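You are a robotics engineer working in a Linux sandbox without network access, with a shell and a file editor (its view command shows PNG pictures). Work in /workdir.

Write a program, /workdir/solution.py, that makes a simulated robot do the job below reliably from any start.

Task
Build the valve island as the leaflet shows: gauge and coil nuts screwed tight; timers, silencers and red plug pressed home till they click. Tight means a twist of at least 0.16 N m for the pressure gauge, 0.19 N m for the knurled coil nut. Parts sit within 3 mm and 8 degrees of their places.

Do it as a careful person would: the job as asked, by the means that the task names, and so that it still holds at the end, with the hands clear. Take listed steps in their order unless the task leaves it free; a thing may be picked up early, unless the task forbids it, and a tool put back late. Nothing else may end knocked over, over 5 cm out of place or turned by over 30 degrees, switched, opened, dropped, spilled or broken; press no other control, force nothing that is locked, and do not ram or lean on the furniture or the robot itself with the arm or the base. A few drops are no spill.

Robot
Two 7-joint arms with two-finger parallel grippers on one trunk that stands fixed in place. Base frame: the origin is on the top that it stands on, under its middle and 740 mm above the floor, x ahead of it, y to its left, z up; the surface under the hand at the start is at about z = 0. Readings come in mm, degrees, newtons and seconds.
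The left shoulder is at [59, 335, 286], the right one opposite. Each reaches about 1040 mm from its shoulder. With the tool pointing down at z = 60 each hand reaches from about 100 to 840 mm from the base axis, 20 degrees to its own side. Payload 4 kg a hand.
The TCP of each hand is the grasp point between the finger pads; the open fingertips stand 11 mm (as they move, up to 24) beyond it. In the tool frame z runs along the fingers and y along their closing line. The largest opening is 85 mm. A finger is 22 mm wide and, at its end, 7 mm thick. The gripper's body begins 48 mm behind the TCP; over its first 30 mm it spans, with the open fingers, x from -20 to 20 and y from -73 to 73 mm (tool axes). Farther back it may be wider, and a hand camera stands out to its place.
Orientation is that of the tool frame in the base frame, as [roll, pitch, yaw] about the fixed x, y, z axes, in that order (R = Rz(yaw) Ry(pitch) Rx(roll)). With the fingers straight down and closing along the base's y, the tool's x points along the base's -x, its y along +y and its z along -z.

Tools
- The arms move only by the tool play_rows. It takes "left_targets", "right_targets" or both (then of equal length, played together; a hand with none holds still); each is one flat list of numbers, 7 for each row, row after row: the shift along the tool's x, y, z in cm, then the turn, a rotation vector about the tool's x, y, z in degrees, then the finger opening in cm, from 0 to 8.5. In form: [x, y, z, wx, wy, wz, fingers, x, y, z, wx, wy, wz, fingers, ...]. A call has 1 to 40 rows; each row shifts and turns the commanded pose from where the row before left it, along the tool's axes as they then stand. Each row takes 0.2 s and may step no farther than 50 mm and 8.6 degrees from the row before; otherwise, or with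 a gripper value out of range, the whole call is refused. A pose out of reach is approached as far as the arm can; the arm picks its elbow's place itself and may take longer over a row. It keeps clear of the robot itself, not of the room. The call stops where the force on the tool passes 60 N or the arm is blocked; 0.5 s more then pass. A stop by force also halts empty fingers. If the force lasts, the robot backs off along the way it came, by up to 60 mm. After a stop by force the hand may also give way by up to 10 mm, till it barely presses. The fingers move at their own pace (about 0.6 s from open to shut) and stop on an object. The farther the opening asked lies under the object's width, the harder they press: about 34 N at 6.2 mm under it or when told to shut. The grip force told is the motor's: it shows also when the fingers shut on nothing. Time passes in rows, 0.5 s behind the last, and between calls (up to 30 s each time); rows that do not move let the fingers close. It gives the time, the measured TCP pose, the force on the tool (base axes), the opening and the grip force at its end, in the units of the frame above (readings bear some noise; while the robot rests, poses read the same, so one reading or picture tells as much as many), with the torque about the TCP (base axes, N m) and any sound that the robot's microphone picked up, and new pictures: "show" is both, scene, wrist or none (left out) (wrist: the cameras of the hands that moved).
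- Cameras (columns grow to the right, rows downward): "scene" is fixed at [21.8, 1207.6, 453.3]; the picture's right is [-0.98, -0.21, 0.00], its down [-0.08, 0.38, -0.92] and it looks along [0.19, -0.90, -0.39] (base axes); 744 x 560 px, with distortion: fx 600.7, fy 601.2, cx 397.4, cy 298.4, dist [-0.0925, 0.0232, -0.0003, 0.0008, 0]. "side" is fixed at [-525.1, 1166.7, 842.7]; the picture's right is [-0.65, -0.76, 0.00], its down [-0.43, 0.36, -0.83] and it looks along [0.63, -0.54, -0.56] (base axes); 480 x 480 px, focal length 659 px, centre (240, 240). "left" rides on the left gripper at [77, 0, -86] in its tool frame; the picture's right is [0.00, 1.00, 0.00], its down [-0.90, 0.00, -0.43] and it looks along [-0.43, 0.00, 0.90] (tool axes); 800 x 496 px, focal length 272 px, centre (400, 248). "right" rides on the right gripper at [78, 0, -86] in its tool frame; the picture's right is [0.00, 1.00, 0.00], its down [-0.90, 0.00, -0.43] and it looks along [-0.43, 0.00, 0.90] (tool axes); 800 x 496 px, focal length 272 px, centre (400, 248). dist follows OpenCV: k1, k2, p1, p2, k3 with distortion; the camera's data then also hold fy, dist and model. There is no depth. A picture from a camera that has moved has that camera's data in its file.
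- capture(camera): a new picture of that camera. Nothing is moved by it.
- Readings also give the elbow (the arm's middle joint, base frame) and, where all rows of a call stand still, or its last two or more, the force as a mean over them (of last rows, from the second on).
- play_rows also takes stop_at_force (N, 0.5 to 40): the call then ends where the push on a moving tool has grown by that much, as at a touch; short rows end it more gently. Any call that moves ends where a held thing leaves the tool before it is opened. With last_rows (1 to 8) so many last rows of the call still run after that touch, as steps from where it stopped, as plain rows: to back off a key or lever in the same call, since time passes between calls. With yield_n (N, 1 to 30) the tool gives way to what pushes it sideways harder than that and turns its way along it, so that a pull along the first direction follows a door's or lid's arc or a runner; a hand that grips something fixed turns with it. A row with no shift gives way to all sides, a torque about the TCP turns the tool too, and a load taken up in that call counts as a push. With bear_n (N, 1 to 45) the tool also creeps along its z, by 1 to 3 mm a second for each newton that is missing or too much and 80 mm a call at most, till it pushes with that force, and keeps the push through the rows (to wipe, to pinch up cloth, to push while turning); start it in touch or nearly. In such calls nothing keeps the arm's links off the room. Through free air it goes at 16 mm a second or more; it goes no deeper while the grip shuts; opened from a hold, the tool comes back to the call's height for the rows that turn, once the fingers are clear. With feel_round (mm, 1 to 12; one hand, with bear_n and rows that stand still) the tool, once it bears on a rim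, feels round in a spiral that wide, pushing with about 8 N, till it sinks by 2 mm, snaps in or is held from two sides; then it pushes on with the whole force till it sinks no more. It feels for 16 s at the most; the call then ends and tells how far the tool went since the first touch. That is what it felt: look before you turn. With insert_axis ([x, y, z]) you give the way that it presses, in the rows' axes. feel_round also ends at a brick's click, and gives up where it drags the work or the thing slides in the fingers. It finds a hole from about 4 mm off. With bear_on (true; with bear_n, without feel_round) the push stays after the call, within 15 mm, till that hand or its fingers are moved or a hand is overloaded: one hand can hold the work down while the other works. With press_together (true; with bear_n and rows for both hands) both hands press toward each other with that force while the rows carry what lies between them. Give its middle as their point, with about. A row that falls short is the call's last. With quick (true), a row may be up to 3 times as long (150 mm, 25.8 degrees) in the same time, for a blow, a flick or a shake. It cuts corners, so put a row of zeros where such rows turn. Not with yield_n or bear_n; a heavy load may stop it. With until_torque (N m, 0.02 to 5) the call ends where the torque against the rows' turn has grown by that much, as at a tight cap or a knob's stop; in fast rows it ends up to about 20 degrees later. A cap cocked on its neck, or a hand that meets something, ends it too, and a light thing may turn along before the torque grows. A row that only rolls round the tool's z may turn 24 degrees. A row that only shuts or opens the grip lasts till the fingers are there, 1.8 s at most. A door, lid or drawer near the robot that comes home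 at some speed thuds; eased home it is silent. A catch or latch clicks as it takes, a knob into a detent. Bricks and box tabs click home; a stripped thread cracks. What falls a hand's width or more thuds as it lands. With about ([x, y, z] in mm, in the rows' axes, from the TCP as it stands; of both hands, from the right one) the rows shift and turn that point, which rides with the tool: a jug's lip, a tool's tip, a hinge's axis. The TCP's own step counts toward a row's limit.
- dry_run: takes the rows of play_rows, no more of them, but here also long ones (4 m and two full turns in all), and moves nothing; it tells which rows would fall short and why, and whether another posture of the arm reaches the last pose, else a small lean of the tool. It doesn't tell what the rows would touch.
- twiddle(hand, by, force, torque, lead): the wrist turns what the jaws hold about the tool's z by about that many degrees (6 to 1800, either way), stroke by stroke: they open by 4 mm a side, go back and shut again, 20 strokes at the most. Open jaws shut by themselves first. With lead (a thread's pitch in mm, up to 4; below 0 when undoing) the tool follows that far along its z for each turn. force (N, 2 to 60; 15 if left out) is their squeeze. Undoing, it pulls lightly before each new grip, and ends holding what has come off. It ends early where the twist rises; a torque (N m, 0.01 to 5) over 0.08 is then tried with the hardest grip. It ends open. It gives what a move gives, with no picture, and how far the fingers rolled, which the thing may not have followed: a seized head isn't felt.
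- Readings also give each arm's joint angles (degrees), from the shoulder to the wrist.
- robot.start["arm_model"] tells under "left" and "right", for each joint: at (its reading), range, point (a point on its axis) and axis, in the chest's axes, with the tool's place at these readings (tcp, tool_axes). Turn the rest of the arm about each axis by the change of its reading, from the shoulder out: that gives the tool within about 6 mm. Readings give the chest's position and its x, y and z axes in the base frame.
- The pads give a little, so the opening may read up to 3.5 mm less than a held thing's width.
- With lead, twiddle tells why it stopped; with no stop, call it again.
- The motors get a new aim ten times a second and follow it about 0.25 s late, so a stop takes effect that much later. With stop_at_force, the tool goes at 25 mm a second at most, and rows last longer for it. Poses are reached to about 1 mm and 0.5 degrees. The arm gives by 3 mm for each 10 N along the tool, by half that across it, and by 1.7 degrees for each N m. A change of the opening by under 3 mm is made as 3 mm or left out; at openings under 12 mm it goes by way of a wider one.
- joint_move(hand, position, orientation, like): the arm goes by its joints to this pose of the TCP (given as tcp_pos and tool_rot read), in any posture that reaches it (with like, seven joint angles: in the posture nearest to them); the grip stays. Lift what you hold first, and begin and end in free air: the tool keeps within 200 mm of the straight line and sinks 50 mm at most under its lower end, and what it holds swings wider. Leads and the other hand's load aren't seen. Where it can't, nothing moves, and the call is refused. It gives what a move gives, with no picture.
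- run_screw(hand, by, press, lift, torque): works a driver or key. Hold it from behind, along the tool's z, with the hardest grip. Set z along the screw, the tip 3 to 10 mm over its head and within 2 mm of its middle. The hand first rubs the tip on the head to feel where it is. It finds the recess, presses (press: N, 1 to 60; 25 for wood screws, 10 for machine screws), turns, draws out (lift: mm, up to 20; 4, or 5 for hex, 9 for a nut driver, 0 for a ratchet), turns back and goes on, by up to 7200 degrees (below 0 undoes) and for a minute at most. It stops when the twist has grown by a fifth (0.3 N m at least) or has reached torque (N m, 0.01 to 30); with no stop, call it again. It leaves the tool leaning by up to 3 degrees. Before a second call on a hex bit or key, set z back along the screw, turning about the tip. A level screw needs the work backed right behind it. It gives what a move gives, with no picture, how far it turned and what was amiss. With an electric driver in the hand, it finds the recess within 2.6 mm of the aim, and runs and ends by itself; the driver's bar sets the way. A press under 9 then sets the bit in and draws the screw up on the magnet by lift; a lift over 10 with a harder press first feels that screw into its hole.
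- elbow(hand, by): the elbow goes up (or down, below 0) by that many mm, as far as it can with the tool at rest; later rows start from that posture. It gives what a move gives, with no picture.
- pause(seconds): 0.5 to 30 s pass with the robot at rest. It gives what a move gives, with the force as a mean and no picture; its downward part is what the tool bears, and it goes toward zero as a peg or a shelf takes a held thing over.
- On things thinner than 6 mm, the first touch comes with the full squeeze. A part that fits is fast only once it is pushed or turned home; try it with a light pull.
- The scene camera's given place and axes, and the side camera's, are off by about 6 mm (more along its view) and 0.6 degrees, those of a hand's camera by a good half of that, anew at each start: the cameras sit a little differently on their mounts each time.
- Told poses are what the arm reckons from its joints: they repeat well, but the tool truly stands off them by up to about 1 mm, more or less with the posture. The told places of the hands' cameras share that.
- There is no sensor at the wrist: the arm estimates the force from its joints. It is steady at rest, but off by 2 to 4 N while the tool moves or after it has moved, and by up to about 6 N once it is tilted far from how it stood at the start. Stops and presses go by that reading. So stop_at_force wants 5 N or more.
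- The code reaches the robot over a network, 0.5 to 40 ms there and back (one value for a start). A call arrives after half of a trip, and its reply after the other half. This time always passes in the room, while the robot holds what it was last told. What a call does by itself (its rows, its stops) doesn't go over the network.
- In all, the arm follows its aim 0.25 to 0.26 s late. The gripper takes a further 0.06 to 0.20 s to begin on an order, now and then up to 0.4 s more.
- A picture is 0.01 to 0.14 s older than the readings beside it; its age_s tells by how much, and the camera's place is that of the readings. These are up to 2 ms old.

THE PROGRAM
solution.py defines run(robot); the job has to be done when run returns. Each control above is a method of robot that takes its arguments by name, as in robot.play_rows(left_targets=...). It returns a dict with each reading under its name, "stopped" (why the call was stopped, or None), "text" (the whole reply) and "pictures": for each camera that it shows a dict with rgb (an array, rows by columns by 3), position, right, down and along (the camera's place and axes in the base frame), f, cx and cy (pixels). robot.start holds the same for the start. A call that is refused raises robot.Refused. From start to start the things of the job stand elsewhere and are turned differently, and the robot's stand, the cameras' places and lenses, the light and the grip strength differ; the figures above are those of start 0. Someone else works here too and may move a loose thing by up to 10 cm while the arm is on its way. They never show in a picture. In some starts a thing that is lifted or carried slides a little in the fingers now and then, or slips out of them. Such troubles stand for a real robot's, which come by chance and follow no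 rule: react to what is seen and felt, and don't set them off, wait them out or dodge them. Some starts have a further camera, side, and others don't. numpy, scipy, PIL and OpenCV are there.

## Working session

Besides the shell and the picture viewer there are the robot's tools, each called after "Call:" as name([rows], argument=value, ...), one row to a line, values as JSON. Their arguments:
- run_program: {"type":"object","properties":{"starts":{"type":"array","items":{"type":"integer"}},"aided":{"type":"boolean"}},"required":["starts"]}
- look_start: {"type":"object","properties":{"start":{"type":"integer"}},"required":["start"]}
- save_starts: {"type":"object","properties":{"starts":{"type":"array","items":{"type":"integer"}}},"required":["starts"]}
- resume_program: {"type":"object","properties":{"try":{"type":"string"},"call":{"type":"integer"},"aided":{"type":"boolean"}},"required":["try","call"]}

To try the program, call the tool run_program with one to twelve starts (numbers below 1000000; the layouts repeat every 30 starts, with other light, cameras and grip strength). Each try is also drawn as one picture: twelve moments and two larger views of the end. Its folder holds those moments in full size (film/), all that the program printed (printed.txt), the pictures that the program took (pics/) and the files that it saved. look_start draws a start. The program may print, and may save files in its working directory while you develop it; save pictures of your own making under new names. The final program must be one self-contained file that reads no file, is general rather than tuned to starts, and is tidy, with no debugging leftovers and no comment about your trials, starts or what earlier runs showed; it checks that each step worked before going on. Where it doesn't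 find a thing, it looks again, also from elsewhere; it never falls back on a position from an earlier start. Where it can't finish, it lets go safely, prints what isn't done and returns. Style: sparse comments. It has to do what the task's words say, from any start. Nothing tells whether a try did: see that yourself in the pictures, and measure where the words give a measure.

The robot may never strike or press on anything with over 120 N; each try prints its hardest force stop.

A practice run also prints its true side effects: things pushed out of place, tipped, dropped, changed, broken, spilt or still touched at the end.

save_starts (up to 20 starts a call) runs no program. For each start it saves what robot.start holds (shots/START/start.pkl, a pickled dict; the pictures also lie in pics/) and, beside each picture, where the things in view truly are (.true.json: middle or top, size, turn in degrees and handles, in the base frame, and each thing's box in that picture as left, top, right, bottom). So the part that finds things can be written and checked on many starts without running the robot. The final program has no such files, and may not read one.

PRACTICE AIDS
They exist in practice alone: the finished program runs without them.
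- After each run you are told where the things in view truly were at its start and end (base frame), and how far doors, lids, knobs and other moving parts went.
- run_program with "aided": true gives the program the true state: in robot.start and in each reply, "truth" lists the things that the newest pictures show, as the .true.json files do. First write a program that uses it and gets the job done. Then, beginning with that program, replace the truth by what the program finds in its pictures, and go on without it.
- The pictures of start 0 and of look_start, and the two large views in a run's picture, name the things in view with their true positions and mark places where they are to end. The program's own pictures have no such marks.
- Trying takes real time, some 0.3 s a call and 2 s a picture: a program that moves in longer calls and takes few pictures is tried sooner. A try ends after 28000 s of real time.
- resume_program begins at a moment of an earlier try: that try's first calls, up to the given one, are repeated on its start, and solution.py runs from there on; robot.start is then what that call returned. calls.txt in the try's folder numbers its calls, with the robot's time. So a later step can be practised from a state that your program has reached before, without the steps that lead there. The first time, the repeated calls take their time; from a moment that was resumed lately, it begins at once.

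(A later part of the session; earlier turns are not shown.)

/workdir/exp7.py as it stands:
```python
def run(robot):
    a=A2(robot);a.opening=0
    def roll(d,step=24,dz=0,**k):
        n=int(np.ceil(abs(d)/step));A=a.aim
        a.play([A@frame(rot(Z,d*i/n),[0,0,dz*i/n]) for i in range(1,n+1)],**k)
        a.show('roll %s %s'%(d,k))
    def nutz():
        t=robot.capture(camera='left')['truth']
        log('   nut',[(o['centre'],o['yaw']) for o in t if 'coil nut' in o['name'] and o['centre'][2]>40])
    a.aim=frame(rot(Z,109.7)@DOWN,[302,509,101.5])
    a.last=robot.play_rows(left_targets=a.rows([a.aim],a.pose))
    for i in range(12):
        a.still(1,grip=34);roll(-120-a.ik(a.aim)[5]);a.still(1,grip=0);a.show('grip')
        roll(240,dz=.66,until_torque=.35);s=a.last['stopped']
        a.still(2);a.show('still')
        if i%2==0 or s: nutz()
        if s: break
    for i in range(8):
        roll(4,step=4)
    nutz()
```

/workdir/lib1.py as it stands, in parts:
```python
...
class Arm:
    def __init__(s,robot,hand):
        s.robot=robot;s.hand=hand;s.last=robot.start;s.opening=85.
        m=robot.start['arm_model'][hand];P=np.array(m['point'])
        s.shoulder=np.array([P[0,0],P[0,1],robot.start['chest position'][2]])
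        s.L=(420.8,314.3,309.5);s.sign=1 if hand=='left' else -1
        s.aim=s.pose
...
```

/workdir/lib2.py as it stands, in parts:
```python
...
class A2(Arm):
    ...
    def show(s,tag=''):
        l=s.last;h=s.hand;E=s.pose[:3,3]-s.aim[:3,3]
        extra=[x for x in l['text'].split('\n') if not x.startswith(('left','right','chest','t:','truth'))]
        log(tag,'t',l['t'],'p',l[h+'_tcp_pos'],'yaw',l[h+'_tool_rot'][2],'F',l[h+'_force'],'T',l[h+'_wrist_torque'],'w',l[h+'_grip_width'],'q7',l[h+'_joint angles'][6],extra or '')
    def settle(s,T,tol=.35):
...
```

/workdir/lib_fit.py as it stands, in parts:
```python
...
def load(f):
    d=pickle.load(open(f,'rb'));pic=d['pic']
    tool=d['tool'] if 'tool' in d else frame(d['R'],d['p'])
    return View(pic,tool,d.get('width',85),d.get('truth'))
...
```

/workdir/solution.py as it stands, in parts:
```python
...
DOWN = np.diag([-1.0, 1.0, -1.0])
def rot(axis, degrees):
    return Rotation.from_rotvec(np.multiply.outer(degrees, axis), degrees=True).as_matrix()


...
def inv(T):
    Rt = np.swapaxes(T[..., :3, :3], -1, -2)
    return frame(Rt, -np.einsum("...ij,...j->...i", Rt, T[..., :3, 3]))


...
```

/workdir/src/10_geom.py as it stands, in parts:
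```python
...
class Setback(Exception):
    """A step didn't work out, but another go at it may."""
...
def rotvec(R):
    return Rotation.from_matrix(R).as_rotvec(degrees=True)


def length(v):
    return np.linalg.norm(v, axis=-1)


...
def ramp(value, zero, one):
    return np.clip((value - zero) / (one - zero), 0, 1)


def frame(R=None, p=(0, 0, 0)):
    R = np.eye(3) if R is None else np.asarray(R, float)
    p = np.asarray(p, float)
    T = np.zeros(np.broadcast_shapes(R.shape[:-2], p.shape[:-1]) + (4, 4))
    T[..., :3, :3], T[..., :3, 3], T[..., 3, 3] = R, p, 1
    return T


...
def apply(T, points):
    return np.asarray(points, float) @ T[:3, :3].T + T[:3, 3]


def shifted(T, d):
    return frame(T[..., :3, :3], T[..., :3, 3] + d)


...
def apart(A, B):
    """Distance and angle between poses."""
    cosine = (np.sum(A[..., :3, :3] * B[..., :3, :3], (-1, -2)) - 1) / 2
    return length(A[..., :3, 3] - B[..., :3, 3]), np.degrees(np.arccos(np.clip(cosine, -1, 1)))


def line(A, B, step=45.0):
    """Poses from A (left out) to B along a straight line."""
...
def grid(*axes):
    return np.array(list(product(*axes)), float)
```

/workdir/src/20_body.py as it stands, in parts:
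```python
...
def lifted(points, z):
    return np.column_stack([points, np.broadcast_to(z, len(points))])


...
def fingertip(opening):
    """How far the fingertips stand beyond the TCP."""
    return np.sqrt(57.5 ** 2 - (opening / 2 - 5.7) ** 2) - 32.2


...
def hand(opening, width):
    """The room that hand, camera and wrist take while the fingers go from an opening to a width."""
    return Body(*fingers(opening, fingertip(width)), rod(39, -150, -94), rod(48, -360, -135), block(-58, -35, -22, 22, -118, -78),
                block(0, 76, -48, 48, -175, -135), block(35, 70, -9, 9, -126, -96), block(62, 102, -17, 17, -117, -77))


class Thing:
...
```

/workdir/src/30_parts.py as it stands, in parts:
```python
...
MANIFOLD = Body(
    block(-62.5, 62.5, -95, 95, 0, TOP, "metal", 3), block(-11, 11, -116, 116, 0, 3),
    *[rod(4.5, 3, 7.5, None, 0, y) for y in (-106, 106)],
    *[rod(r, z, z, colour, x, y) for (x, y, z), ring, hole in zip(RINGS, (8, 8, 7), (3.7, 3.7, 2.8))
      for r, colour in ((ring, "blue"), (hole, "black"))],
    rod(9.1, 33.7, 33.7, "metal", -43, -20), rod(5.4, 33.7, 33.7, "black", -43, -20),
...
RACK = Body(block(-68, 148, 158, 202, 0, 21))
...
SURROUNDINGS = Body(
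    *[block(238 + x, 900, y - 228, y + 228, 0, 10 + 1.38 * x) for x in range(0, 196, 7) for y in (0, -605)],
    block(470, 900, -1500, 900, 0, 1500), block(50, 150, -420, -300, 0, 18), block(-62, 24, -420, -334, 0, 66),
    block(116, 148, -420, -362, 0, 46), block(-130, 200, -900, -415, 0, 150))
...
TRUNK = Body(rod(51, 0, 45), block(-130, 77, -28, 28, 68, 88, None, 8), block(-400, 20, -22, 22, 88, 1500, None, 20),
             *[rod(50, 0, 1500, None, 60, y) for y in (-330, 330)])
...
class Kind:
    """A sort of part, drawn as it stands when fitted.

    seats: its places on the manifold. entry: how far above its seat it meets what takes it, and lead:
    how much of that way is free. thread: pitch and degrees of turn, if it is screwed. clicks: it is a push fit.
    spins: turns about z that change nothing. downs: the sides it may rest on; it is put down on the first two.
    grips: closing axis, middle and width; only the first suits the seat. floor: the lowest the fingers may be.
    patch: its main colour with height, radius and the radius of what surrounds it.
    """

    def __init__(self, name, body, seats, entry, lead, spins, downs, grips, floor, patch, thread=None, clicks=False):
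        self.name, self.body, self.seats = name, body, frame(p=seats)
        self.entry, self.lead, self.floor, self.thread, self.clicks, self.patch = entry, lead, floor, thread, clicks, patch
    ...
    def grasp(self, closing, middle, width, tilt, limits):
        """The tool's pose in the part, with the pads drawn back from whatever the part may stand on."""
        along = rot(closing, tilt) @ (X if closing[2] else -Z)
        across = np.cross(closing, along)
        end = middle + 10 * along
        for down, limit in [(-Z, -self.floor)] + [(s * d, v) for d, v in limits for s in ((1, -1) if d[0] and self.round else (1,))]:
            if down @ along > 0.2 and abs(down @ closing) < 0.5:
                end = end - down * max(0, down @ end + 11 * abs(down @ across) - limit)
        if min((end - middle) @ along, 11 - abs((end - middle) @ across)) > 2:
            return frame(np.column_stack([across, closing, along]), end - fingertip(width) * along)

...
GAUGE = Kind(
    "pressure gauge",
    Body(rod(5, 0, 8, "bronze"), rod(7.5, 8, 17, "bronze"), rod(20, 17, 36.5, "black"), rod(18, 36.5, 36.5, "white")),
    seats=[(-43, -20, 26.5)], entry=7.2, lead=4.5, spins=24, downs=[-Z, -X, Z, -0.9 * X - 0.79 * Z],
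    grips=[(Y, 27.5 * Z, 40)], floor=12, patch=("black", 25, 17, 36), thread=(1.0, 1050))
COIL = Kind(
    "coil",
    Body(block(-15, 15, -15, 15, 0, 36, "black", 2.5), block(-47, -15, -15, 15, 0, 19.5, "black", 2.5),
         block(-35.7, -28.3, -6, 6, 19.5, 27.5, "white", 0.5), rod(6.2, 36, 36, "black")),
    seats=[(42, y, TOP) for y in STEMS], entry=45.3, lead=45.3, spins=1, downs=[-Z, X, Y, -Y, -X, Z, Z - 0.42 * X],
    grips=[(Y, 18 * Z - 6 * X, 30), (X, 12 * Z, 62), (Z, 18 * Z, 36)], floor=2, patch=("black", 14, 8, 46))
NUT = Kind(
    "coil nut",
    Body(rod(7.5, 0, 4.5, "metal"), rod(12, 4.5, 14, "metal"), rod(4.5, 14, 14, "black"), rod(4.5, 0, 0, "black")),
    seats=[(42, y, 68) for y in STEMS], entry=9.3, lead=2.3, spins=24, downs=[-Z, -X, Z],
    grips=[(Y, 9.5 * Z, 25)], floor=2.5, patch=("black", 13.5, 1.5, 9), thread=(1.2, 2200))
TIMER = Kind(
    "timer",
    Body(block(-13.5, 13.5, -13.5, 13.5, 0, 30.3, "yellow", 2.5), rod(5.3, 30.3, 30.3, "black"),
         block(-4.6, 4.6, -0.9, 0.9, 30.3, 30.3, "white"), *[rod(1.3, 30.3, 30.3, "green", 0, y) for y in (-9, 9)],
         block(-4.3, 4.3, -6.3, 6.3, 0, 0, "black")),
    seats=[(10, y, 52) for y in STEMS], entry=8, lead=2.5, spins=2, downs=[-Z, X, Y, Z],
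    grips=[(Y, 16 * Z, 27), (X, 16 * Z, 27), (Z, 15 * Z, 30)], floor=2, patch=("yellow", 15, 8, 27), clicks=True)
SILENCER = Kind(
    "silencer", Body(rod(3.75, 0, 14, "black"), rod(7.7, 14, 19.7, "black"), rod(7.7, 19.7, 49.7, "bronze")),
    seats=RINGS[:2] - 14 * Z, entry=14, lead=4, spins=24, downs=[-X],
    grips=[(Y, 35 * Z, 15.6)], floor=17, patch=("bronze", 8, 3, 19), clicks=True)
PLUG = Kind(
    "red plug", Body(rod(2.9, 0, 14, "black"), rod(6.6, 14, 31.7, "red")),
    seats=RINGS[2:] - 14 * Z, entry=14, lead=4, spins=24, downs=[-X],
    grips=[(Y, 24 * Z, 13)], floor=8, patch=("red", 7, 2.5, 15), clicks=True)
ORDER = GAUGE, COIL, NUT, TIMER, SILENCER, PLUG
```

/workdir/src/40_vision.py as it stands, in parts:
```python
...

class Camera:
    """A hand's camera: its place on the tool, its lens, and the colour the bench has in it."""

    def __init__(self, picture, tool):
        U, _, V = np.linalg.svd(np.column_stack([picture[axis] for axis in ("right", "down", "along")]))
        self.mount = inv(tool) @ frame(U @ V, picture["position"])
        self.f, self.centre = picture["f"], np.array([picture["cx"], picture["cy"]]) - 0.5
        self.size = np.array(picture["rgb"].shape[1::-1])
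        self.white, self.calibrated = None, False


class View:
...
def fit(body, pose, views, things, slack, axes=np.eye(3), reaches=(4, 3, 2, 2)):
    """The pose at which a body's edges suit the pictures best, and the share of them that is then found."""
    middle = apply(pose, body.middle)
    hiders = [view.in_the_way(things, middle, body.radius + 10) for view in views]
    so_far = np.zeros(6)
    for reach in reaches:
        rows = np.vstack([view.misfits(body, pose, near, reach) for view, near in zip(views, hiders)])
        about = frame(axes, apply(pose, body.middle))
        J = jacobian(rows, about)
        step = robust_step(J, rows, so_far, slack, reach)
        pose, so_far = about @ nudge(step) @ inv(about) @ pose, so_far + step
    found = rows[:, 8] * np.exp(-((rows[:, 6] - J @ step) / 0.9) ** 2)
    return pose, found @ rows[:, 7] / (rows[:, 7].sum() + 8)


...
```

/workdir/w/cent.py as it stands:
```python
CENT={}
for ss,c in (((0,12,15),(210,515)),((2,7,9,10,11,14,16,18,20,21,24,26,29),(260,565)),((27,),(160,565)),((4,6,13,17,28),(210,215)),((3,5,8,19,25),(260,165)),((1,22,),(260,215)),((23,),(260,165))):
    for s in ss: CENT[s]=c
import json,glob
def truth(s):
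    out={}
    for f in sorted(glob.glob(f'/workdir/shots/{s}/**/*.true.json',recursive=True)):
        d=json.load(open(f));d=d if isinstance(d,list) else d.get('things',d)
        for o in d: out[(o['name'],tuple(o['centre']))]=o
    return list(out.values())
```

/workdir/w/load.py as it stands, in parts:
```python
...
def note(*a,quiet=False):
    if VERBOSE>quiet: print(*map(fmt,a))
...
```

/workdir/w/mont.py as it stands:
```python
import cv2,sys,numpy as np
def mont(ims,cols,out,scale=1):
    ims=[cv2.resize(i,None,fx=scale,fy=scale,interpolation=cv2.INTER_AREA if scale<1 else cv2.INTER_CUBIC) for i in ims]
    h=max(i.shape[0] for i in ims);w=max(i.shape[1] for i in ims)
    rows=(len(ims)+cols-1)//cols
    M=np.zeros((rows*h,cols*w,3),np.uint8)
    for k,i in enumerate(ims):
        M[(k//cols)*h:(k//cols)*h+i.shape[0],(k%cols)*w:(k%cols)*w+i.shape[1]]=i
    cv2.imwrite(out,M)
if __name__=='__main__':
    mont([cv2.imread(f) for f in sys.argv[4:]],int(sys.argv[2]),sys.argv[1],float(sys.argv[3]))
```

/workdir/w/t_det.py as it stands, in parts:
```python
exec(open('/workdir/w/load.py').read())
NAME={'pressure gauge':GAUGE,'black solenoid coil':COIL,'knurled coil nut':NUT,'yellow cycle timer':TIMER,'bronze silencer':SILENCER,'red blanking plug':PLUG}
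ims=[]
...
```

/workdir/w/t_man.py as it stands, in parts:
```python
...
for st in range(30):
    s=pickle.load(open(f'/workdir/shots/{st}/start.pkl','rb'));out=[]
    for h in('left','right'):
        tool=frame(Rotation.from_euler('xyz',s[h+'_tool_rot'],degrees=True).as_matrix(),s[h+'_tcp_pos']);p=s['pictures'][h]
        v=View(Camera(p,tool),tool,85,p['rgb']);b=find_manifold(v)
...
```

```bash
cd /workdir && cat > src/50_arm.py <<'EOF'


# ---------------------------------------------------------------- moving

LINKS = 420.8, 314.3, 309.5
LOWEST, HIGHEST, EASE = np.array([[-170, -25, 25, -115, 12, -170], [170, 115, 143.5, 115, 112, 170], [10, 10, 6, 25, 12, 25]])
NEVER = 1000.0
HOVER = 55.0


class Relief:
    """How high things stand over the bench, with a narrow, a fair and a wide margin round them."""
    MARGINS, CORNER, SHAPE = (1.5, 5, 15), np.array([-400, -1000]), np.array([1400, 2200])

    def __init__(self, things):
        self.layers = np.ones((3, *self.SHAPE), np.float32)
        solids = [apply(thing.pose, corners) for thing in things for corners in thing.body.corners]
        for corners in sorted(solids, key=lambda c: c[:, 2].max()):
            hull = cv2.convexHull(np.round(corners[:, :2] - self.CORNER)[:, ::-1].astype(np.int32))
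            for layer, margin in zip(self.layers, self.MARGINS):
                cv2.fillConvexPoly(layer, hull, corners[:, 2].max() + margin)
                cv2.polylines(layer, [hull], True, corners[:, 2].max() + margin, round(2 * margin) - 1)

    def overlaps(self, poses, cloud, floor=0):
        """For each pose and margin: how many points of a cloud are too low."""
        counts = np.zeros((len(poses), 3))
        for first in range(0, len(poses), 200):
            some = poses[first:first + 200]
            points = cloud @ np.swapaxes(some[:, :3, :3], 1, 2) + some[:, None, :3, 3]
            i, j = np.moveaxis(np.clip(points[..., :2] - self.CORNER + 0.5, 0, self.SHAPE - 1).astype(int), -1, 0)
            counts[first:first + 200] = (points[..., 2] < np.maximum(self.layers[:, i, j], floor)).sum(-1).T
        return counts

    def clear(self, poses, cloud):
        """Which poses are fit for travel, even over a part that isn't known."""
        return self.overlaps(poses, cloud, floor=55)[:, 2] == 0


class Arm:
    """One arm. It is planned as if its elbow stayed upright, which leaves six joints."""

    def __init__(self, robot, side):
        self.robot, self.side, self.last = robot, side, robot.start
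        self.shoulder = np.add(robot.start["chest position"], (60, 330 if side == "left" else -330, 0))
        self.camera = Camera(robot.start["pictures"][side], self.pose)
        self.aim, self.opening = self.pose, 85.0
        self.failed_poses, self.clicked = [], False
        self.part = self.grasp = self.width = None

    def reading(self, name):
        return np.array(self.last[f"{self.side}_{name}"])

    @property
    def pose(self):
        return frame(Rotation.from_euler("xyz", self.reading("tool_rot"), degrees=True).as_matrix(), self.reading("tcp_pos"))

    @property
    def carried(self):
        """Where the held part is."""
        return self.pose @ inv(self.grasp)

    @property
    def cloud(self):
        if self.part:
            return np.vstack([hand(self.width, self.width).cloud, apply(inv(self.grasp), self.part.body.cloud)])
        opening = round(max(self.opening, self.reading("grip_width")))
        return hand(opening, min(opening, round(self.opening))).cloud

    def joints(self, poses):
        upper, fore, rest = LINKS
        v = poses[..., :3, 3] - rest * poses[..., :3, 2] - self.shoulder
        elbow = np.arccos(np.clip((length(v) ** 2 - upper ** 2 - fore ** 2) / (2 * upper * fore), -1, 1))
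        lift = np.arctan2(length(v[..., :2]), v[..., 2]) - np.arctan2(fore * np.sin(elbow), upper + fore * np.cos(elbow))
        swing, lift, elbow = np.degrees([np.arctan2(v[..., 1], v[..., 0]), lift, elbow])
        M = np.swapaxes(rot(Z, swing) @ rot(Y, lift + elbow), -1, -2) @ poses[..., :3, :3]
        wrist = np.arctan2(M[..., 1, 2], M[..., 0, 2]), np.arccos(M[..., 2, 2].clip(-1, 1)), np.arctan2(-M[..., 2, 1], M[..., 2, 0])
        return np.stack([swing, lift, elbow, *np.degrees(wrist)], -1)

    def tool(self, joints):
        swing, lift, elbow, twist, bend, roll = np.moveaxis(joints, -1, 0)
        upper = rot(Z, swing) @ rot(Y, lift)
        fore = upper @ rot(Y, elbow)
        R = fore @ rot(Z, twist) @ rot(Y, bend) @ rot(Z, roll + 180)
        return frame(R, self.shoulder + sum(link * axes[..., 2] for link, axes in zip(LINKS, (upper, fore, R))))

    def above(self, bearing, reach, z):
        """The easy pose at a place given from the shoulder: fingers down, camera outward."""
        return frame(rot(Z, bearing + 180) @ DOWN, self.shoulder * [1, 1, 0] + rot(Z, bearing) @ [reach, 0, z])

    def strain(self, poses):
        joints = self.joints(poses)
        room = np.minimum(joints - LOWEST, HIGHEST - joints)
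        cost = np.sum(4 * ramp(room, EASE, 0) ** 2 + NEVER * (room < 0), -1)
        for failed in self.failed_poses:
            far, turn = apart(poses, failed)
            cost = cost + 50 * (far < 100) * (turn < 25)
        return cost

    def way_to(self, poses):
        """Roughly the seconds that it takes to get there."""
        far, _ = apart(poses, self.aim)
        return np.maximum(far / 200, abs(self.joints(poses) - self.joints(self.aim)).max(-1) / 40)

    def swing(self, A, B):
        """Poses from A to B, a row apart, with the joints turning evenly."""
        a, b, fine = self.joints(A), self.joints(B), np.linspace(0, 1, 61)
        poses = self.tool(a + np.outer(fine, b - a))
        far, turn = apart(poses[:-1], poses[1:])
        rows = np.cumsum([0, *np.maximum(far / 45, turn / 7.8)])
        return self.tool(a + np.outer(np.interp(np.linspace(0, rows[-1], int(rows[-1]) + 2), rows, fine), b - a))

    def route(self, A, B, relief):
        """Up, across and down again, no higher than needed; None if there is no such way."""
        cloud, ends = self.cloud, []
        for end in (A, B):
            poses = shifted(end, np.outer([0, 20, 45, 75, 110, 160, 220], Z))
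            ends.append(poses[relief.clear(poses, cloud) & (self.joints(poses)[:, 2] > 15)])
        for start, stop in sorted(product(*ends), key=lambda pair: pair[0][2, 3] + pair[1][2, 3]):
            across = self.swing(start, stop)
            if relief.clear(across, cloud).all():
                up, down = line(A, start) + [start], [stop] + line(stop, B)
                return up * int(start[2, 3] > A[2, 3]) + list(across[1:]) + down * int(stop[2, 3] > B[2, 3])

    def travel(self, goal, relief):
        poses = self.route(self.aim, goal, relief)
        for reach, z in ((400, 250), (400, 380), (300, 380)):
            if poses is None:
                via = self.above((self.joints(self.aim)[0] + self.joints(goal)[0]) / 2, reach, z)
                legs = self.route(self.aim, via, relief), self.route(via, goal, relief)
                poses = legs[0] + legs[1] if all(legs) else None
        if poses is None or self.play(poses) or max(np.divide(apart(self.pose, goal), (8, 4))) > 1:
            self.failed_poses.append(goal)
            raise Setback(f"the {self.side} hand didn't get to its place")

    def play(self, poses, **options):
        """Leads the commanded pose through these poses; gives the reason if that was stopped."""
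        for first in range(0, len(poses), 40):
            some = np.array(poses[first:first + 40])
            steps = inv(np.array([self.aim, *some[:-1]])) @ some
            rows = np.column_stack([steps[:, :3, 3] / 10, rotvec(steps[:, :3, :3]), np.full(len(some), self.opening / 10)])
            self.last = self.robot.play_rows(**{self.side + "_targets": rows.round(5).ravel().tolist()}, **options)
            self.clicked |= any(sound in self.last["text"] for sound in ("heard: snap", "heard: click"))
            astray = max(np.divide(apart(self.pose, some[-1]), (4, 2))) > 1
            note("played", self, some, options, quiet=True)
            self.aim = self.pose if self.last["stopped"] or astray else some[-1]
            if self.part and self.reading("grip_width") < self.width - 7:
                name, self.part = self.part.kind.name, None
                raise Setback(f"the {name} slipped out of the fingers")
            if self.last["stopped"] or astray:
                return self.last["stopped"] or (first + 40 < len(poses) and "fell short")

    def go(self, pose, step=45.0, **options):
        return self.play(line(self.aim, pose, step), **options)

    def shift(self, by, step=45.0, **options):
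        return self.go(shifted(self.aim, by), step, **options)

    def set_fingers(self, opening):
        self.opening = min(opening, 85.0)
        self.play([self.aim])

    def release(self):
        self.part = None
        self.set_fingers(self.width + 9)

    def look(self):
        picture = self.robot.capture(camera=self.side)["pictures"][self.side]
        view = View(self.camera, told_pose(picture) @ inv(self.camera.told), float(self.reading("grip_width")), picture["rgb"])
        note("looked", self, view, picture, quiet=True)
        return view
EOF
python - <<'EOF'
import re
p='/workdir/src/40_vision.py';s=open(p).read()
s=s.replace('''class Camera:
    """A hand's camera: its place on the tool, its lens, and the colour the bench has in it."""

    def __init__(self, picture, tool):
        U, _, V = np.linalg.svd(np.column_stack([picture[axis] for axis in ("right", "down", "along")]))
        self.mount = inv(tool) @ frame(U @ V, picture["position"])
''','''def told_pose(picture):
    U, _, V = np.linalg.svd(np.column_stack([picture[axis] for axis in ("right", "down", "along")]))
    return frame(U @ V, picture["position"])


class Camera:
    """A hand's camera: its place on the tool, its lens, and the colour the bench has in it."""

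    def __init__(self, picture, tool):
        self.mount = self.told = inv(tool) @ told_pose(picture)
''')
open(p,'w').write(s)
EOF
python -c "
exec(open('w/load.py').read())
for k in ORDER:
    print(k.name,len(k.grasps),k.fitting.sum())
    for g,w,f in zip(k.grasps,k.widths,k.fitting):
        if f and g[1,1]>0: print('    tilt',round(np.degrees(np.arctan2(g[0,2],-g[2,2]))),g[:3,3].round(1),'tip',(g[:3,3]+fingertip(w)*g[:3,2]).round(1)) if k in (SILENCER,PLUG,NUT,GAUGE) and -100<np.degrees(np.arctan2(g[0,2],-g[2,2]))<1 else None
import pickle
d=pickle.load(open('runs/011_start2/sil_held.pkl','rb'));print({k:v for k,v in d['pic'].items() if k!='rgb'})
"
```

```text
pressure gauge 24 24
    tilt 0 [ 0.  0. 41.] tip [ 0.   0.  17.5]
    tilt -15 [ 3.5  0.  40.5] tip [-2.6  0.  17.8]
    tilt -30 [ 6.7  0.  39.2] tip [-5.   0.  18.8]
    tilt -45 [ 9.5  0.  37. ] tip [-7.1  0.  20.4]
    tilt -60 [11.7  0.  34.2] tip [-8.7  0.  22.5]
    tilt -75 [13.  0. 31.] tip [-9.7  0.  24.9]
    tilt -90 [13.5  0.  27.5] tip [-10.    0.   27.5]
coil 144 48
coil nut 10 10
    tilt 0 [ 0.   0.  27.4] tip [0.  0.  2.5]
    tilt -15 [ 7.1  0.  29.4] tip [0.6 0.  5.3]
    tilt -60 [17.1  0.  24.5] tip [-4.5  0.  12. ]
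    tilt -75 [16.9  0.  19.6] tip [-7.2  0.  13.1]
    tilt -90 [14.9  0.   9.5] tip [-10.    0.    9.5]
timer 96 24
silencer 24 24
    tilt 0 [ 0.   0.  50.3] tip [ 0.  0. 25.]
    tilt -15 [11.5  0.  49.7] tip [ 4.9  0.  25.3]
    tilt -30 [16.5  0.  48.2] tip [ 3.8  0.  26.3]
    tilt -45 [19.9  0.  45.8] tip [ 2.1  0.  27.9]
    tilt -60 [21.7  0.  42.6] tip [-0.2  0.  30. ]
    tilt -75 [21.5  0.  39. ] tip [-2.9  0.  32.4]
    tilt -90 [19.6  0.  35. ] tip [-5.7  0.  35. ]
red plug 20 20
    tilt 0 [ 0.   0.  39.3] tip [ 0.  0. 14.]
    tilt -15 [12.6  0.  38.8] tip [ 6.   0.  14.3]
    tilt -30 [17.6  0.  37.2] tip [ 4.9  0.  15.3]
    tilt -45 [21.1  0.  34.8] tip [ 3.2  0.  16.9]
    tilt -75 [22.7  0.  28. ] tip [-1.8  0.  21.4]
    tilt -90 [20.7  0.  24. ] tip [-4.6  0.  24. ]
{'position': array([435. , 462.1, 334.1]), 'right': array([-0.55,  0.84,  0.01]), 'down': array([ 0.79,  0.51, -0.34]), 'along': array([-0.29, -0.18, -0.94]), 'f': 272.3, 'cx': 400.0, 'cy': 248.0, 'age_s': 0.019}
```

```bash
cd /workdir && sed -i 's/11 - abs((end - middle) @ across)) > 2:/11 - abs((end - middle) @ across)) > 0.5:/' src/30_parts.py && python - <<'EOF'
p='/workdir/src/50_arm.py';s=open(p).read()
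s=s.replace('''    def set_fingers(self''','''    def steer(self, point, step=45.0, **options):
        """Shifts the hand so that the held part's tip, or else the TCP, comes to a point."""
        return self.shift(point - (self.carried if self.part else self.pose)[:3, 3], step, **options)

    def set_fingers(self''')
open(p,'w').write(s)
p='/workdir/src/30_parts.py';s=open(p).read()
s=s.replace("entry=7.2, lead=4.5","entry=7.2, lead=2.5").replace("entry=45.3, lead=45.3","entry=45.3, lead=43").replace("entry=9.3, lead=2.3","entry=9.3, lead=0.8").replace("entry=8, lead=2.5","entry=7.5, lead=-1.5").replace("entry=14, lead=4","entry=14, lead=2")
s=s.replace('''and lead:
    how much of that way is free.''','''and lead:
    how much of that way it sinks under a light touch.''')
open(p,'w').write(s)
EOF
cat > src/60_plan.py <<'EOF'


# ---------------------------------------------------------------- choosing grasps

def effort(arm, tools, widths, relief):
    """The cost of gripping or letting go at these poses; NEVER or more where that can't be done."""
    widths = np.broadcast_to(widths, tools.shape[:-2])
    tilt = np.degrees(np.arccos(np.clip(-tools[..., 2, 2], -1, 1)))
    cost = (tilt / 20) ** 2 + NEVER * ((tilt > 68) | (abs(tools[..., 2, 1]) > 0.2))
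    good = cost < NEVER
    cost[good] += np.maximum(arm.strain(tools[good]), arm.strain(shifted(tools[good], 90 * Z)))
    for width in np.unique(widths):
        good = (cost < NEVER) & (widths == width)
        cost[good] += np.sqrt(relief.overlaps(tools[good], hand(width + 10, width).cloud)) @ (NEVER, 3, 0.6)
    return cost


def spread_out(points, count):
    """The numbers of some points that lie far from each other."""
    chosen = [length(points - points.mean(0)).argmax()]
    while len(chosen) < min(count, len(points)):
        chosen.append(length(points[:, None] - points[chosen]).min(1).argmax())
    return chosen


class Planner:
    """Finds the cheapest way of a part to a free seat: by way of the bench if it has to be turned or passed on."""
    DETOUR = 40.0

    def __init__(self, kind, seats, base, arms, things):
        self.kind, self.seats, self.base, self.arms, self.things = kind, seats, base, arms, things
        self.relief = Relief(things)

    def tools(self, poses, grasps):
        return poses[:, None, None] @ self.kind.twins[:, None] @ grasps

    def seating(self, arm, grasps, widths):
        """Costs by seat, twin and grasp; a thread wants room for a first turn."""
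        cost = effort(arm, self.tools(self.seats, grasps), widths, self.relief)
        if self.kind.thread:
            cost = cost + np.mean([np.roll(cost, steps, 1) for steps in range(1, 9)], 0).clip(max=15)
        return cost

    @cached_property
    def stops(self):
        """Poses on free spots of the bench in which the part may be put down."""
        spots = apply(self.base, grid(range(-200, 201, 25), range(-240, 141, 25), [0]))
        room = lifted(np.vstack([SIDES * r for r in np.linspace(0, self.kind.body.radius + 5, 5)]), 2)
        spots = spots[self.relief.overlaps(frame(p=spots), room)[:, 2] == 0]
        lies = self.kind.lies(self.kind.rests[:2], 30)
        return np.concatenate([shifted(lies, spot) for spot in spots[spread_out(spots, 20)]])

    @cached_property
    def direct(self):
        """For each arm and grasp: the cost of going straight to a seat."""
        kind = self.kind
        return {arm: self.seating(arm, kind.grasps, kind.widths).min((0, 1)) + NEVER * ~kind.fitting for arm in self.arms}

    @cached_property
    def detours(self):
        """With up to two stops: the cost from each stop on, and for each arm and grasp the whole cost."""
        tools = self.tools(self.stops, self.kind.grasps)
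        there = {arm: effort(arm, tools, self.kind.widths, self.relief).min(1) for arm in self.arms}
        onward = self.direct
        for _ in range(2):
            value = self.DETOUR + np.min([(there[arm] + onward[arm]).min(1) for arm in self.arms], 0)
            onward = {arm: np.minimum(self.direct[arm], (there[arm] + value[:, None]).min(0)) for arm in self.arms}
        return value, onward

    def pick(self, parts, busy):
        """The arm, the part, the tool's pose and the grasp's number to begin with."""
        choices = []
        for part in parts:
            tools = self.tools(part.pose[None], self.kind.grasps)[0]
            relief = Relief([thing for thing in self.things if thing is not part])
            for arm in self.arms:
                cost = effort(arm, tools, self.kind.widths, relief) + 0.4 * arm.way_to(tools) + 15 * (arm is not busy)
                choices.append((arm, part, tools, cost))
        totals = np.array([cost + self.direct[arm] for arm, _, _, cost in choices])
        if totals.min() > self.DETOUR:
            totals = np.array([cost + self.detours[1][arm] for arm, _, _, cost in choices])
        choice, twin, grasp = np.unravel_index(totals.argmin(), totals.shape)
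        arm, part, tools, _ = choices[choice]
        note("pick", arm.side, part.kind.name, part.middle, "cost", totals.min(), tools[twin, grasp], arm.joints(tools[twin, grasp]).round())
        if totals.min() >= NEVER:
            raise Setback(f"there is no way to take the {self.kind.name} where it lies")
        return arm, part, tools[twin, grasp], grasp

    def put(self, arm, to_seat):
        """The pose to bring the held part to, and whether that is a seat."""
        grasp = arm.grasp[None]
        poses = self.seats
        cost = self.seating(arm, grasp, arm.width)[..., 0] + NEVER * (not to_seat)
        if cost.min() > self.DETOUR:
            poses = np.concatenate([poses, self.stops])
            there = effort(arm, self.tools(self.stops, grasp), arm.width, self.relief)[..., 0]
            cost = np.vstack([cost, there + self.detours[0][:, None].clip(max=NEVER / 2)])
        tools = self.tools(poses, grasp)[:, :, 0]
        place, twin = np.unravel_index((cost + 0.4 * arm.way_to(tools)).argmin(), cost.shape)
        note("put", place < len(self.seats), poses[place], "cost", cost[place, twin], tools[place, twin], arm.joints(tools[place, twin]).round())
        if cost[place, twin] >= NEVER:
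            raise Setback(f"there is no place to put the {self.kind.name}")
        return poses[place] @ self.kind.twins[twin], place < len(self.seats)
EOF
cat > w/t_plan.py <<'EOF'
exec(open('/workdir/w/load.py').read())
NAME={'pressure gauge':GAUGE,'black solenoid coil':COIL,'knurled coil nut':NUT,'yellow cycle timer':TIMER,'bronze silencer':SILENCER,'red blanking plug':PLUG}
def true_parts(T,flip=0):
    out=[]
    for o in T:
        k=NAME.get(o['name'])
        if not k: continue
        c=np.array(o['centre'])
        if o['tilt']>150: R=rot(X,180)
        elif o['tilt']>40: R=rot(Z,o['yaw']+180*flip)@rot(Y,o['tilt'] if o['tilt']>95 else 90)@rot(Z,180)
        else: R=rot(Z,o['yaw']+90)
        T=frame(R,c-R@k.body.middle)
        low=apply(T,k.body.corners.reshape(-1,3))[:,2].min()
        out.append(Thing(k.body,shifted(T,-low*Z),k))
    return out
class R:
    def __init__(s,st): s.start=pickle.load(open(f'/workdir/shots/{st}/start.pkl','rb'))
if __name__=='__main__':
  for st in [int(a) for a in sys.argv[3:]] or range(30):
    VERBOSE=int(sys.argv[1]);t=time.time()
    rb=R(st);arms=[Arm(rb,s) for s in ('left','right')]
    base=frame(p=[*CENT[st],0]);loose=true_parts(truth(st),int(sys.argv[2]))
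    fixed=[Thing(TRUNK,frame())]+[Thing(b,base) for b in (MANIFOLD,RACK,SURROUNDINGS)]
    busy=arms[0] if CENT[st][1]>400 else arms[1];out=[]
    for a,b in zip(arms,(80,-30)): a.aim=a.above(b,340,400)
    for k in ORDER:
        seats=list(base@k.seats);s=''
        for it in range(9):
            parts=[p for p in loose if p.kind is k]
            if not parts: break
            P=Planner(k,np.array(seats),base,arms,fixed+loose)
            try:
                arm,part,tool,g=P.pick(parts,busy);busy=arm
                rel=Relief([x for x in fixed+loose if x is not part]);c1=effort(arm,tool[None],k.widths[g],rel)[0]
                arm.opening=k.widths[g]+10
                r1=arm.route(arm.aim,shifted(tool,HOVER*Z),P.relief)
                loose.remove(part);arm.aim=tool;arm.grasp=k.grasps[g];arm.width=k.widths[g];arm.part=part
                P=Planner(k,np.array(seats),base,arms,fixed+loose)
                pose,seat=P.put(arm,k.fitting[g])
                c2=effort(arm,(pose@arm.grasp)[None],arm.width,P.relief)[0]
                r2=arm.route(arm.aim,shifted(pose@arm.grasp,(k.entry+15)*Z),P.relief)
                arm.aim=shifted(pose@arm.grasp,HOVER*Z);arm.part=None
                s+=' %s%s%d/%d%s'%(arm.side[0],'' if seat else '*',c1,c2,'' if r1 and r2 else '!')
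                part.pose=pose
                if seat: fixed.append(part);seats=[x for x in seats if length(x[:3,3]-pose[:3,3])>1]
                else: loose.append(part)
            except Setback as e: s+=' FAIL';break
        out.append(s)
    print(st,len(truth(st)),'|'.join(out),'%.0fs'%(time.time()-t),flush=True)
EOF
(python w/t_plan.py 0 0 $(seq 0 14) > w/p0.txt 2>&1 &) ; python w/t_plan.py 0 0 $(seq 15 29) > w/p1.txt 2>&1; sleep 20; cat w/p0.txt w/p1.txt
```

```text
Traceback (most recent call last):
  File "/workdir/w/t_plan.py", line 36, in <module>
    r1=arm.route(arm.aim,shifted(tool,HOVER*Z),P.relief)
  File "/workdir/src/50_arm.py", line 114, in route
    cloud, ends = self.cloud, []
                  ^^^^^^^^^^
  File "/workdir/src/50_arm.py", line 66, in cloud
    opening = round(max(self.opening, self.reading("grip_width")))
TypeError: type numpy.ndarray doesn't define __round__ method
Traceback (most recent call last):
  File "/workdir/w/t_plan.py", line 36, in <module>
    r1=arm.route(arm.aim,shifted(tool,HOVER*Z),P.relief)
  File "/workdir/src/50_arm.py", line 114, in route
    cloud, ends = self.cloud, []
                  ^^^^^^^^^^
  File "/workdir/src/50_arm.py", line 66, in cloud
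    opening = round(max(self.opening, self.reading("grip_width")))
TypeError: type numpy.ndarray doesn't define __round__ method
```

```bash
cd /workdir && python - <<'EOF'
p='/workdir/src/50_arm.py';s=open(p).read()
s=s.replace('''return np.array(self.last[f"{self.side}_{name}"])''','''return self.last[f"{self.side}_{name}"]''').replace('float(self.reading("grip_width"))','self.reading("grip_width")')
open(p,'w').write(s)
EOF
export OMP_NUM_THREADS=1 OPENBLAS_NUM_THREADS=1
(python w/t_plan.py 0 0 $(seq 0 14) > w/p0.txt 2>&1 &) ; python w/t_plan.py 0 0 $(seq 15 29) > w/p1.txt 2>&1; sleep 10; cat w/p0.txt w/p1.txt
```

```text
0 16  l0/5| l2/6 l11/9 r*14/2 l0/11| l0/10 l0/10 l0/11| l3/20 l13/17 r*0/0! l0/9| FAIL| FAIL 6s
1 16  FAIL| r0/6 r0/6 r0/9| r0/10 r0/10 r0/10| r0/5 r0/5 r0/14| r13/12! r*0/0! r5/8!| FAIL 4s
2 16  l0/3| l0/6 l0/6 l3/20| l0/10 l0/10 l1/10| l0/5 l1/5 l*2/2 l0/7| l*0/0 l5/8 FAIL| FAIL 5s
3 16  r1/2| r1/6 r4/6 l*0/0 l0/10| l0/10 l0/10 l0/10| r0/5 r3/13 r15/7| r3/12 r*1/0! l5/8| FAIL 7s
4 16  r3/2!| r0/6 r0/6 r13/9| r0/10 r1/10 r5/10| r0/5 r0/5 r4/15!| r*12/2 r5/9 FAIL| FAIL 4s
5 16  r1/3!| r0/6 r0/6 r2/9!| r0/10 r0/10 r0/10| r0/5 r0/5 r1/7| l6/10 FAIL| FAIL 2s
6 16  r0/2| r0/6 r4/6 r20/18!| r0/10 r0/10 r0/10| r0/5 r2/5 r6/7| r*3/0 r2/13 FAIL| FAIL 5s
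7 16  FAIL| l0/6 l0/6 l2/20| l4/10 l4/12 l8/13!| l1/5 l0/13 l0/15| l9/9 l*0/0 l5/8| FAIL 3s
8 16  r1/3!| r1/6 r0/9 r4/9| r0/10 r0/10 r0/10| r0/5 r0/5 r*3/0 r0/7| l*6/2 l6/8 FAIL| FAIL 7s
9 16  l3/3| l0/6 l0/6 l5/11| l0/10 l0/10 l5/10| l0/11 l8/20 l*6/5 l0/7| l15/4 FAIL| FAIL 4s
10 16  l0/3| l0/6 l3/6 l*12/2 l0/9| l0/10 l0/10 l3/12| l1/5 l2/5 l4/15| l6/14 FAIL| FAIL 4s
11 16  l0/3| l2/6 l3/6 l4/20| l0/10 l3/10 l3/10| l0/5 l2/13 l*8/0 l0/7| l6/9 l*0/0 l2/14| FAIL 4s
12 16  l*5/7 l7/8| l0/6 l0/9 l*2/2 l0/11| l1/10 l2/12! l5/12| l0/5 l5/8 l4/14| l*17/0 l6/8 FAIL| FAIL 6s
13 16  r0/2| r0/6 r0/6 l3/14| l0/10 l4/13 l14/10| l0/8 l1/14 l5/22| FAIL| FAIL 2s
14 16  FAIL| l0/6 l0/6 l6/14| l0/10 l6/10 l2/12| l2/13 l2/20 l*16/5 l0/7| l5/9 l10/8| FAIL 4s
15 16  l0/5| l0/6 l10/9 l*0/0 l0/11| l0/10 l2/12 l9/13| l0/12 l1/13 FAIL| l*3/0 l3/12 FAIL| FAIL 5s
16 16  l0/3| l0/6 l0/6 l1/9| l0/10 l4/10 l11/10| l0/5 l2/13 l*5/5! l0/7| l15/12 l*14/0 l3/14| FAIL 4s
17 16  FAIL| r0/6 r0/6 r10/9| r0/10 r3/10 r11/10| r1/5 FAIL| r*0/0 r5/8 FAIL| FAIL 6s
18 16  l0/3| l0/6 l0/6 l0/9| l0/10 l2/10 FAIL| l0/11 l3/13 r*2/0! l0/7| l*4/0 l5/8 FAIL| FAIL 5s
19 16  r0/2| r0/6 r0/6 l3/10| l0/10 l0/10 l15/12| l0/5 r0/5 r5/14!| r6/12! FAIL| FAIL 3s
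20 16  l0/3| l0/6 l0/6 l0/9| l0/10 l0/10 l0/10| l0/11 l1/13 FAIL| l5/9 l*2/2 r5/8| FAIL 3s
21 16  l0/3| l0/6 l0/6 FAIL| l1/3 l6/10 l6/10| l0/2 l0/6 l0/13| l2/14 l5/14| FAIL 3s
22 16  r0/2| r0/6 r1/6 r9/9| r0/10 r0/10 r0/10| r0/5 r0/5 r0/14| l2/12 FAIL| FAIL 2s
23 16  r1/2| r0/6 l0/8 l*7/0 l0/10| l0/10 l0/10 l1/10| l0/5 l0/6 l1/14| l9/12 FAIL| FAIL 6s
24 16  l1/3| l0/6 l0/6 l3/9| l0/10 l2/12 l14/10| l0/5 l3/5 l5/15| l15/12 l*0/0 r5/8| FAIL 2s
25 16  r6/5!| r0/6! r0/6 r1/9| r0/10 r0/10 r5/14| r0/5 r8/5 r*0/0 r0/7| r*8/2! r5/8! FAIL| FAIL 7s
26 16  l0/3| l1/6 l3/6 l3/14| l0/10 l0/10 l0/10| l0/5 l0/11 l*2/2 l0/7| l*0/0 l5/8 FAIL| FAIL 4s
27 16  l0/3| l0/6 l5/24! FAIL| l1/3 l2/12 l6/12| l0/5 l0/5 l0/15| l*0/0 l6/8 l*0/0 l2/13| FAIL 4s
28 16  FAIL| r0/6 FAIL| r0/2 r0/2 r2/10!| r0/0 r2/4 r14/6| l*11/2 r5/8 FAIL| FAIL 6s
29 16  l4/3| l0/6 l0/10 l5/8| l0/10 l0/10 l5/10| l0/5 l2/5 l*2/2 l0/7| r8/8! FAIL| FAIL 4s
```

```bash
cd /workdir && cat > w/t_dbg.py <<'EOF'
import sys
exec(open('/workdir/w/t_plan.py').read().split("if __name__")[0])
def setup(st,upto):
    rb=R(st);arms=[Arm(rb,s) for s in ('left','right')]
    base=frame(p=[*CENT[st],0]);loose=true_parts(truth(st))
    fixed=[Thing(TRUNK,frame())]+[Thing(b,base) for b in (MANIFOLD,RACK,SURROUNDINGS)]
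    for k in ORDER[:ORDER.index(upto)]:
        fixed+=[Thing(k.body,base@s,k) for s in k.seats];loose=[p for p in loose if p.kind is not k]
    return arms,base,fixed,loose
def why(arm,tools,w,rel):
    for T in tools:
        tilt=np.degrees(np.arccos(-T[2,2]))
        if tilt<68 and abs(T[2,1])<.2:
            cl=hand(w+10,w).cloud;P=apply(T,cl);i,j=(P[:,:2]-rel.CORNER+.5).astype(int).T;bad=P[:,2]<rel.layers[0][i,j]
            print('  tilt %d az %d cam%s'%(tilt,np.degrees(np.arctan2(-T[1,2],-T[0,2])),'^' if T[2,0]>0 else 'v'),T[:3,3].round(),arm.joints(T).round(),'strain %d %d'%(arm.strain(T),arm.strain(shifted(T,90*Z))),rel.overlaps(T[None],cl)[0],cl[bad][:1].round(),P[bad][:1].round())
if __name__=='__main__':
    st=int(sys.argv[1]);k=ORDER[int(sys.argv[2])]
    arms,base,fixed,loose=setup(st,k);arm=arms[int(sys.argv[3])]
    P=Planner(k,base@k.seats,base,arms,fixed+loose)
    print('direct',[(round(np.degrees(np.arctan2(g[0,2],-g[2,2]))),round(c)) for g,c in zip(k.grasps,P.direct[arm]) if c<NEVER])
    for p in loose:
        if p.kind is k:
            print(p.middle,fmt(p.pose));rel=Relief([x for x in fixed+loose if x is not p])
            why(arm,P.tools(p.pose[None],k.grasps).reshape(-1,4,4)[::1 if abs(p.pose[2,2])<.9 else 7],k.widths[0],rel)
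EOF
python w/t_dbg.py 1 0 1; python w/t_dbg.py 0 5 0; python -c "
exec(open('w/cent.py').read())
for s in range(30): print(s,[(o['centre'],o['tilt']) for o in truth(s) if 'plug' in o['name'] or ('gauge' in o['name'] and o['tilt'])])"
```

```text
direct [(60, 27), (45, 23), (30, 14), (15, 6), (0, 6), (-15, 6), (-30, 14), (-45, 23), (-60, 27)]
[281. 447.  20.] <[299.2, 446.7, 20.0] z[-1.0, 0.02, 0.0] x[0.0, -0.0, 1.0]>
  tilt 59 az 179 camv [260. 447.  27.] [ 95.  98.   0. -59.  91. -80.] strain 1004 1004 [ 73. 128. 209.] [[ 11. -32.  -8.]] [[247. 416.  21.]]
  tilt 44 az 179 camv [262. 447.  30.] [ 91.  93.   0. -45.  90. -87.] strain 1004 1004 [ 23.  56. 120.] [[ 11. -32.   5.]] [[257. 416.  18.]]
  tilt 29 az 179 camv [265. 447.  32.] [ 86.  89.   0. -30.  90. -93.] strain 1004 1004 [25. 49. 86.] [[ 11. -32.   5.]] [[257. 416.  22.]]
  tilt 14 az 179 camv [268. 447.  33.] [ 81.  87.   0. -15.  91. -99.] strain 1004 1004 [24. 52. 75.] [[ 11. -32.  11.]] [[260. 415.  20.]]
  tilt 14 az -1 cam^ [281. 447.  33.] [  69.   87.    0.   14.   98. -109.] strain 1004 1004 [25. 52. 75.] [[-11. -29.  11.]] [[289. 418.  20.]]
  tilt 29 az -1 cam^ [286. 447.  32.] [  64.   89.    0.   28.  103. -112.] strain 1004 1005 [27. 49. 86.] [[-11. -29.   5.]] [[293. 418.  22.]]
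  tilt 44 az -1 cam^ [289. 447.  30.] [  60.   92.    0.   41.  108. -113.] strain 1005 2008 [ 26.  56. 120.] [[-11. -29.   5.]] [[293. 418.  18.]]
  tilt 60 az 0 cam^ [291. 447.  27.] [  57.   96.    0.   53.  113. -113.] strain 2008 2008 [ 42.  92. 202.] [[-11. -29.  -8.]] [[302. 418.  21.]]
  tilt 60 az -1 camv [291. 447.  27.] [ 57.  96.   0.  53. 113.  67.] strain 2008 2008 [ 83. 133. 236.] [[11. 29. -8.]] [[302. 418.  21.]]
  tilt 44 az -1 camv [289. 447.  30.] [ 60.  92.   0.  41. 108.  67.] strain 1005 2008 [ 26.  56. 125.] [[11. 29.  5.]] [[293. 418.  18.]]
  tilt 29 az -1 camv [286. 447.  32.] [ 64.  89.   0.  28. 103.  68.] strain 1004 1005 [27. 49. 86.] [[11. 29.  5.]] [[293. 418.  22.]]
  tilt 14 az -1 camv [281. 447.  33.] [69. 87.  0. 14. 98. 71.] strain 1004 1004 [25. 52. 75.] [[11. 29. 11.]] [[289. 418.  20.]]
  tilt 14 az 179 cam^ [268. 447.  33.] [ 81.  87.   0. -15.  91.  81.] strain 1004 1004 [24. 52. 75.] [[-11.  32.  11.]] [[260. 415.  20.]]
  tilt 29 az 179 cam^ [265. 447.  32.] [ 86.  89.   0. -30.  90.  87.] strain 1004 1004 [25. 49. 86.] [[-11.  32.   5.]] [[257. 416.  22.]]
  tilt 44 az 179 cam^ [262. 447.  30.] [ 91.  93.   0. -45.  90.  93.] strain 1004 1004 [ 23.  56. 120.] [[-11.  32.   5.]] [[257. 416.  18.]]
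  tilt 59 az 179 cam^ [260. 447.  27.] [ 95.  98.   0. -59.  91. 100.] strain 1004 1004 [ 32.  87. 168.] [[-11.  32.  -8.]] [[247. 416.  21.]]
direct []
[415.  504.    6.6] <[399.8, 499.4, 6.6] z[0.96, 0.29, 0.0] x[-0.0, 0.0, 1.0]>
  tilt 59 az 17 camv [435. 510.  24.] [ 22.  82.  40.   5. 118.   5.] strain 1004 1004 [566. 620. 818.] [[  16.   38. -100.]] [[537. 502.  60.]]
  tilt 44 az 17 camv [433. 510.  28.] [23. 68. 62.  4. 95.  4.] strain 0 0 [372. 430. 612.] [[  16.   38. -100.]] [[523. 497.  87.]]
  tilt 29 az 17 camv [430. 509.  29.] [23. 55. 81.  3. 74.  5.] strain 0 0 [150. 202. 392.] [[  46.   12. -135.]] [[537. 528. 123.]]
  tilt 14 az 17 camv [427. 508.  29.] [24. 45. 98.  2. 51.  6.] strain 0 0 [ 61.  69. 188.] [[  97.   17. -117.]] [[550. 528. 117.]]
  tilt 0 az 107 camv [423. 506.  27.] [ 26.  38. 115.  -0.  27.   9.] strain 0 0 [ 7. 10. 62.] [[102.  11. -87.]] [[524. 525. 114.]]
  tilt 15 az -163 cam^ [419. 505.  29.] [ 28.  35. 130. -85.   3.  96.] strain 1004 0 [ 0.  0. 22.] [] []
  tilt 29 az -163 cam^ [415. 504.  29.] [  32.   39.  145. -167.   34. -178.] strain 3012 2010 [ 0.  0. 21.] [] []
  tilt 45 az -163 cam^ [412. 503.  28.] [  37.   59.  156. -165.   78. -168.] strain 2011 3012 [ 0.  0. 19.] [] []
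  tilt 60 az -163 cam^ [410. 503.  24.] [  45.   87.  159. -152.  120. -150.] strain 3012 2010 [ 7.  8. 44.] [[ -46.  -12. -196.]] [[222. 458.  82.]]
  tilt 60 az -163 camv [410. 503.  24.] [  45.   87.  159. -152.  120.   30.] strain 3012 2009 [ 66.  81. 140.] [[  46.   12. -196.]] [[222. 458.  82.]]
  tilt 45 az -163 camv [412. 503.  28.] [  37.   59.  156. -165.   78.   12.] strain 2008 2008 [12. 22. 67.] [[  66.   48. -135.]] [[262. 507.  76.]]
  tilt 29 az -163 camv [415. 504.  29.] [  32.   39.  145. -167.   34.    2.] strain 2008 2009 [ 0.  0. 33.] [] []
  tilt 15 az -163 camv [419. 505.  29.] [ 28.  35. 130. -85.   3. -84.] strain 1004 2 [ 0.  0. 22.] [] []
  tilt 0 az 107 camv [423. 506.  27.] [  26.   38.  115.   -0.   27. -171.] strain 1004 1004 [ 0.  0. 29.] [] []
  tilt 14 az 17 cam^ [427. 508.  29.] [  24.   45.   98.    2.   51. -174.] strain 1004 1004 [  0.   6. 107.] [] []
  tilt 29 az 17 cam^ [430. 509.  29.] [  23.   55.   81.    3.   74. -175.] strain 1004 1004 [ 56. 109. 306.] [[ -46.  -12. -155.]] [[546. 531. 141.]]
  tilt 44 az 17 cam^ [433. 510.  28.] [  23.   68.   62.    4.   95. -176.] strain 1004 1004 [284. 341. 525.] [[ -16.  -38. -100.]] [[523. 497.  87.]]
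  tilt 59 az 17 cam^ [435. 510.  24.] [  22.   82.   40.    5.  118. -175.] strain 2008 2008 [483. 533. 737.] [[ -16.   38. -100.]] [[515. 574.  60.]]
0 [([415.0, 504.0, 7.0], 90)]
1 [([336.0, 220.0, 7.0], 90), ([281.0, 447.0, 20.0], 90)]
2 [([478.0, 635.0, 7.0], 90)]
3 [([328.0, 377.0, 7.0], 90)]
4 [([350.0, 119.0, 7.0], 90)]
5 [([150.0, 157.0, 7.0], 90)]
6 [([408.0, 219.0, 7.0], 90)]
7 [([124.0, 602.0, 7.0], 90), ([325.0, 691.0, 20.0], 90)]
8 [([467.0, 374.0, 7.0], 90)]
9 [([453.0, 759.0, 7.0], 90)]
10 [([446.0, 715.0, 7.0], 90)]
11 [([175.0, 627.0, 7.0], 90)]
12 [([129.0, 669.0, 7.0], 90), ([371.0, 602.0, 19.0], 180)]
13 [([174.0, 94.0, 7.0], 90)]
14 [([338.0, 624.0, 7.0], 90), ([409.0, 692.0, 20.0], 90)]
15 [([329.0, 742.0, 7.0], 90)]
16 [([266.0, 408.0, 7.0], 90)]
17 [([279.0, 435.0, 7.0], 90), ([175.0, 446.0, 20.0], 90)]
18 [([141.0, 727.0, 7.0], 90)]
19 [([337.0, 289.0, 7.0], 90)]
20 [([402.0, 593.0, 7.0], 90)]
21 [([273.0, 678.0, 11.0], 105)]
22 [([270.0, 436.0, 7.0], 90)]
23 [([331.0, 110.0, 7.0], 90)]
24 [([108.0, 491.0, 7.0], 90)]
25 [([387.0, 227.0, 7.0], 90)]
26 [([477.0, 478.0, 7.0], 90)]
27 [([117.0, 776.0, 7.0], 90)]
28 [([423.0, 245.0, 7.0], 90), ([301.0, 341.0, 20.0], 90)]
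29 [([73.0, 676.0, 7.0], 90)]/workdir/w/t_dbg.py:12: RuntimeWarning: invalid value encountered in arccos
  tilt=np.degrees(np.arccos(-T[2,2]))
```

```bash
cd /workdir && cat > w/t_dbg2.py <<'EOF'
exec(open('/workdir/w/t_dbg.py').read().split("if __name__")[0])
st=int(sys.argv[1]);k=ORDER[int(sys.argv[2])]
arms,base,fixed,loose=setup(st,k);arm=arms[int(sys.argv[3])]
rel=Relief(fixed)
tl=[round(np.degrees(np.arctan2(g[0,2],-g[2,2]))) for g in k.grasps]
for s in k.seats:
  for t in [int(a) for a in sys.argv[4:]]:
    why(arm,base@s@k.twins@k.grasps[tl.index(t)],k.widths[0],rel)
EOF
python w/t_dbg2.py 0 5 0 45 -45 2>/dev/null | cut -c1-150
```

```text
(no output)
```

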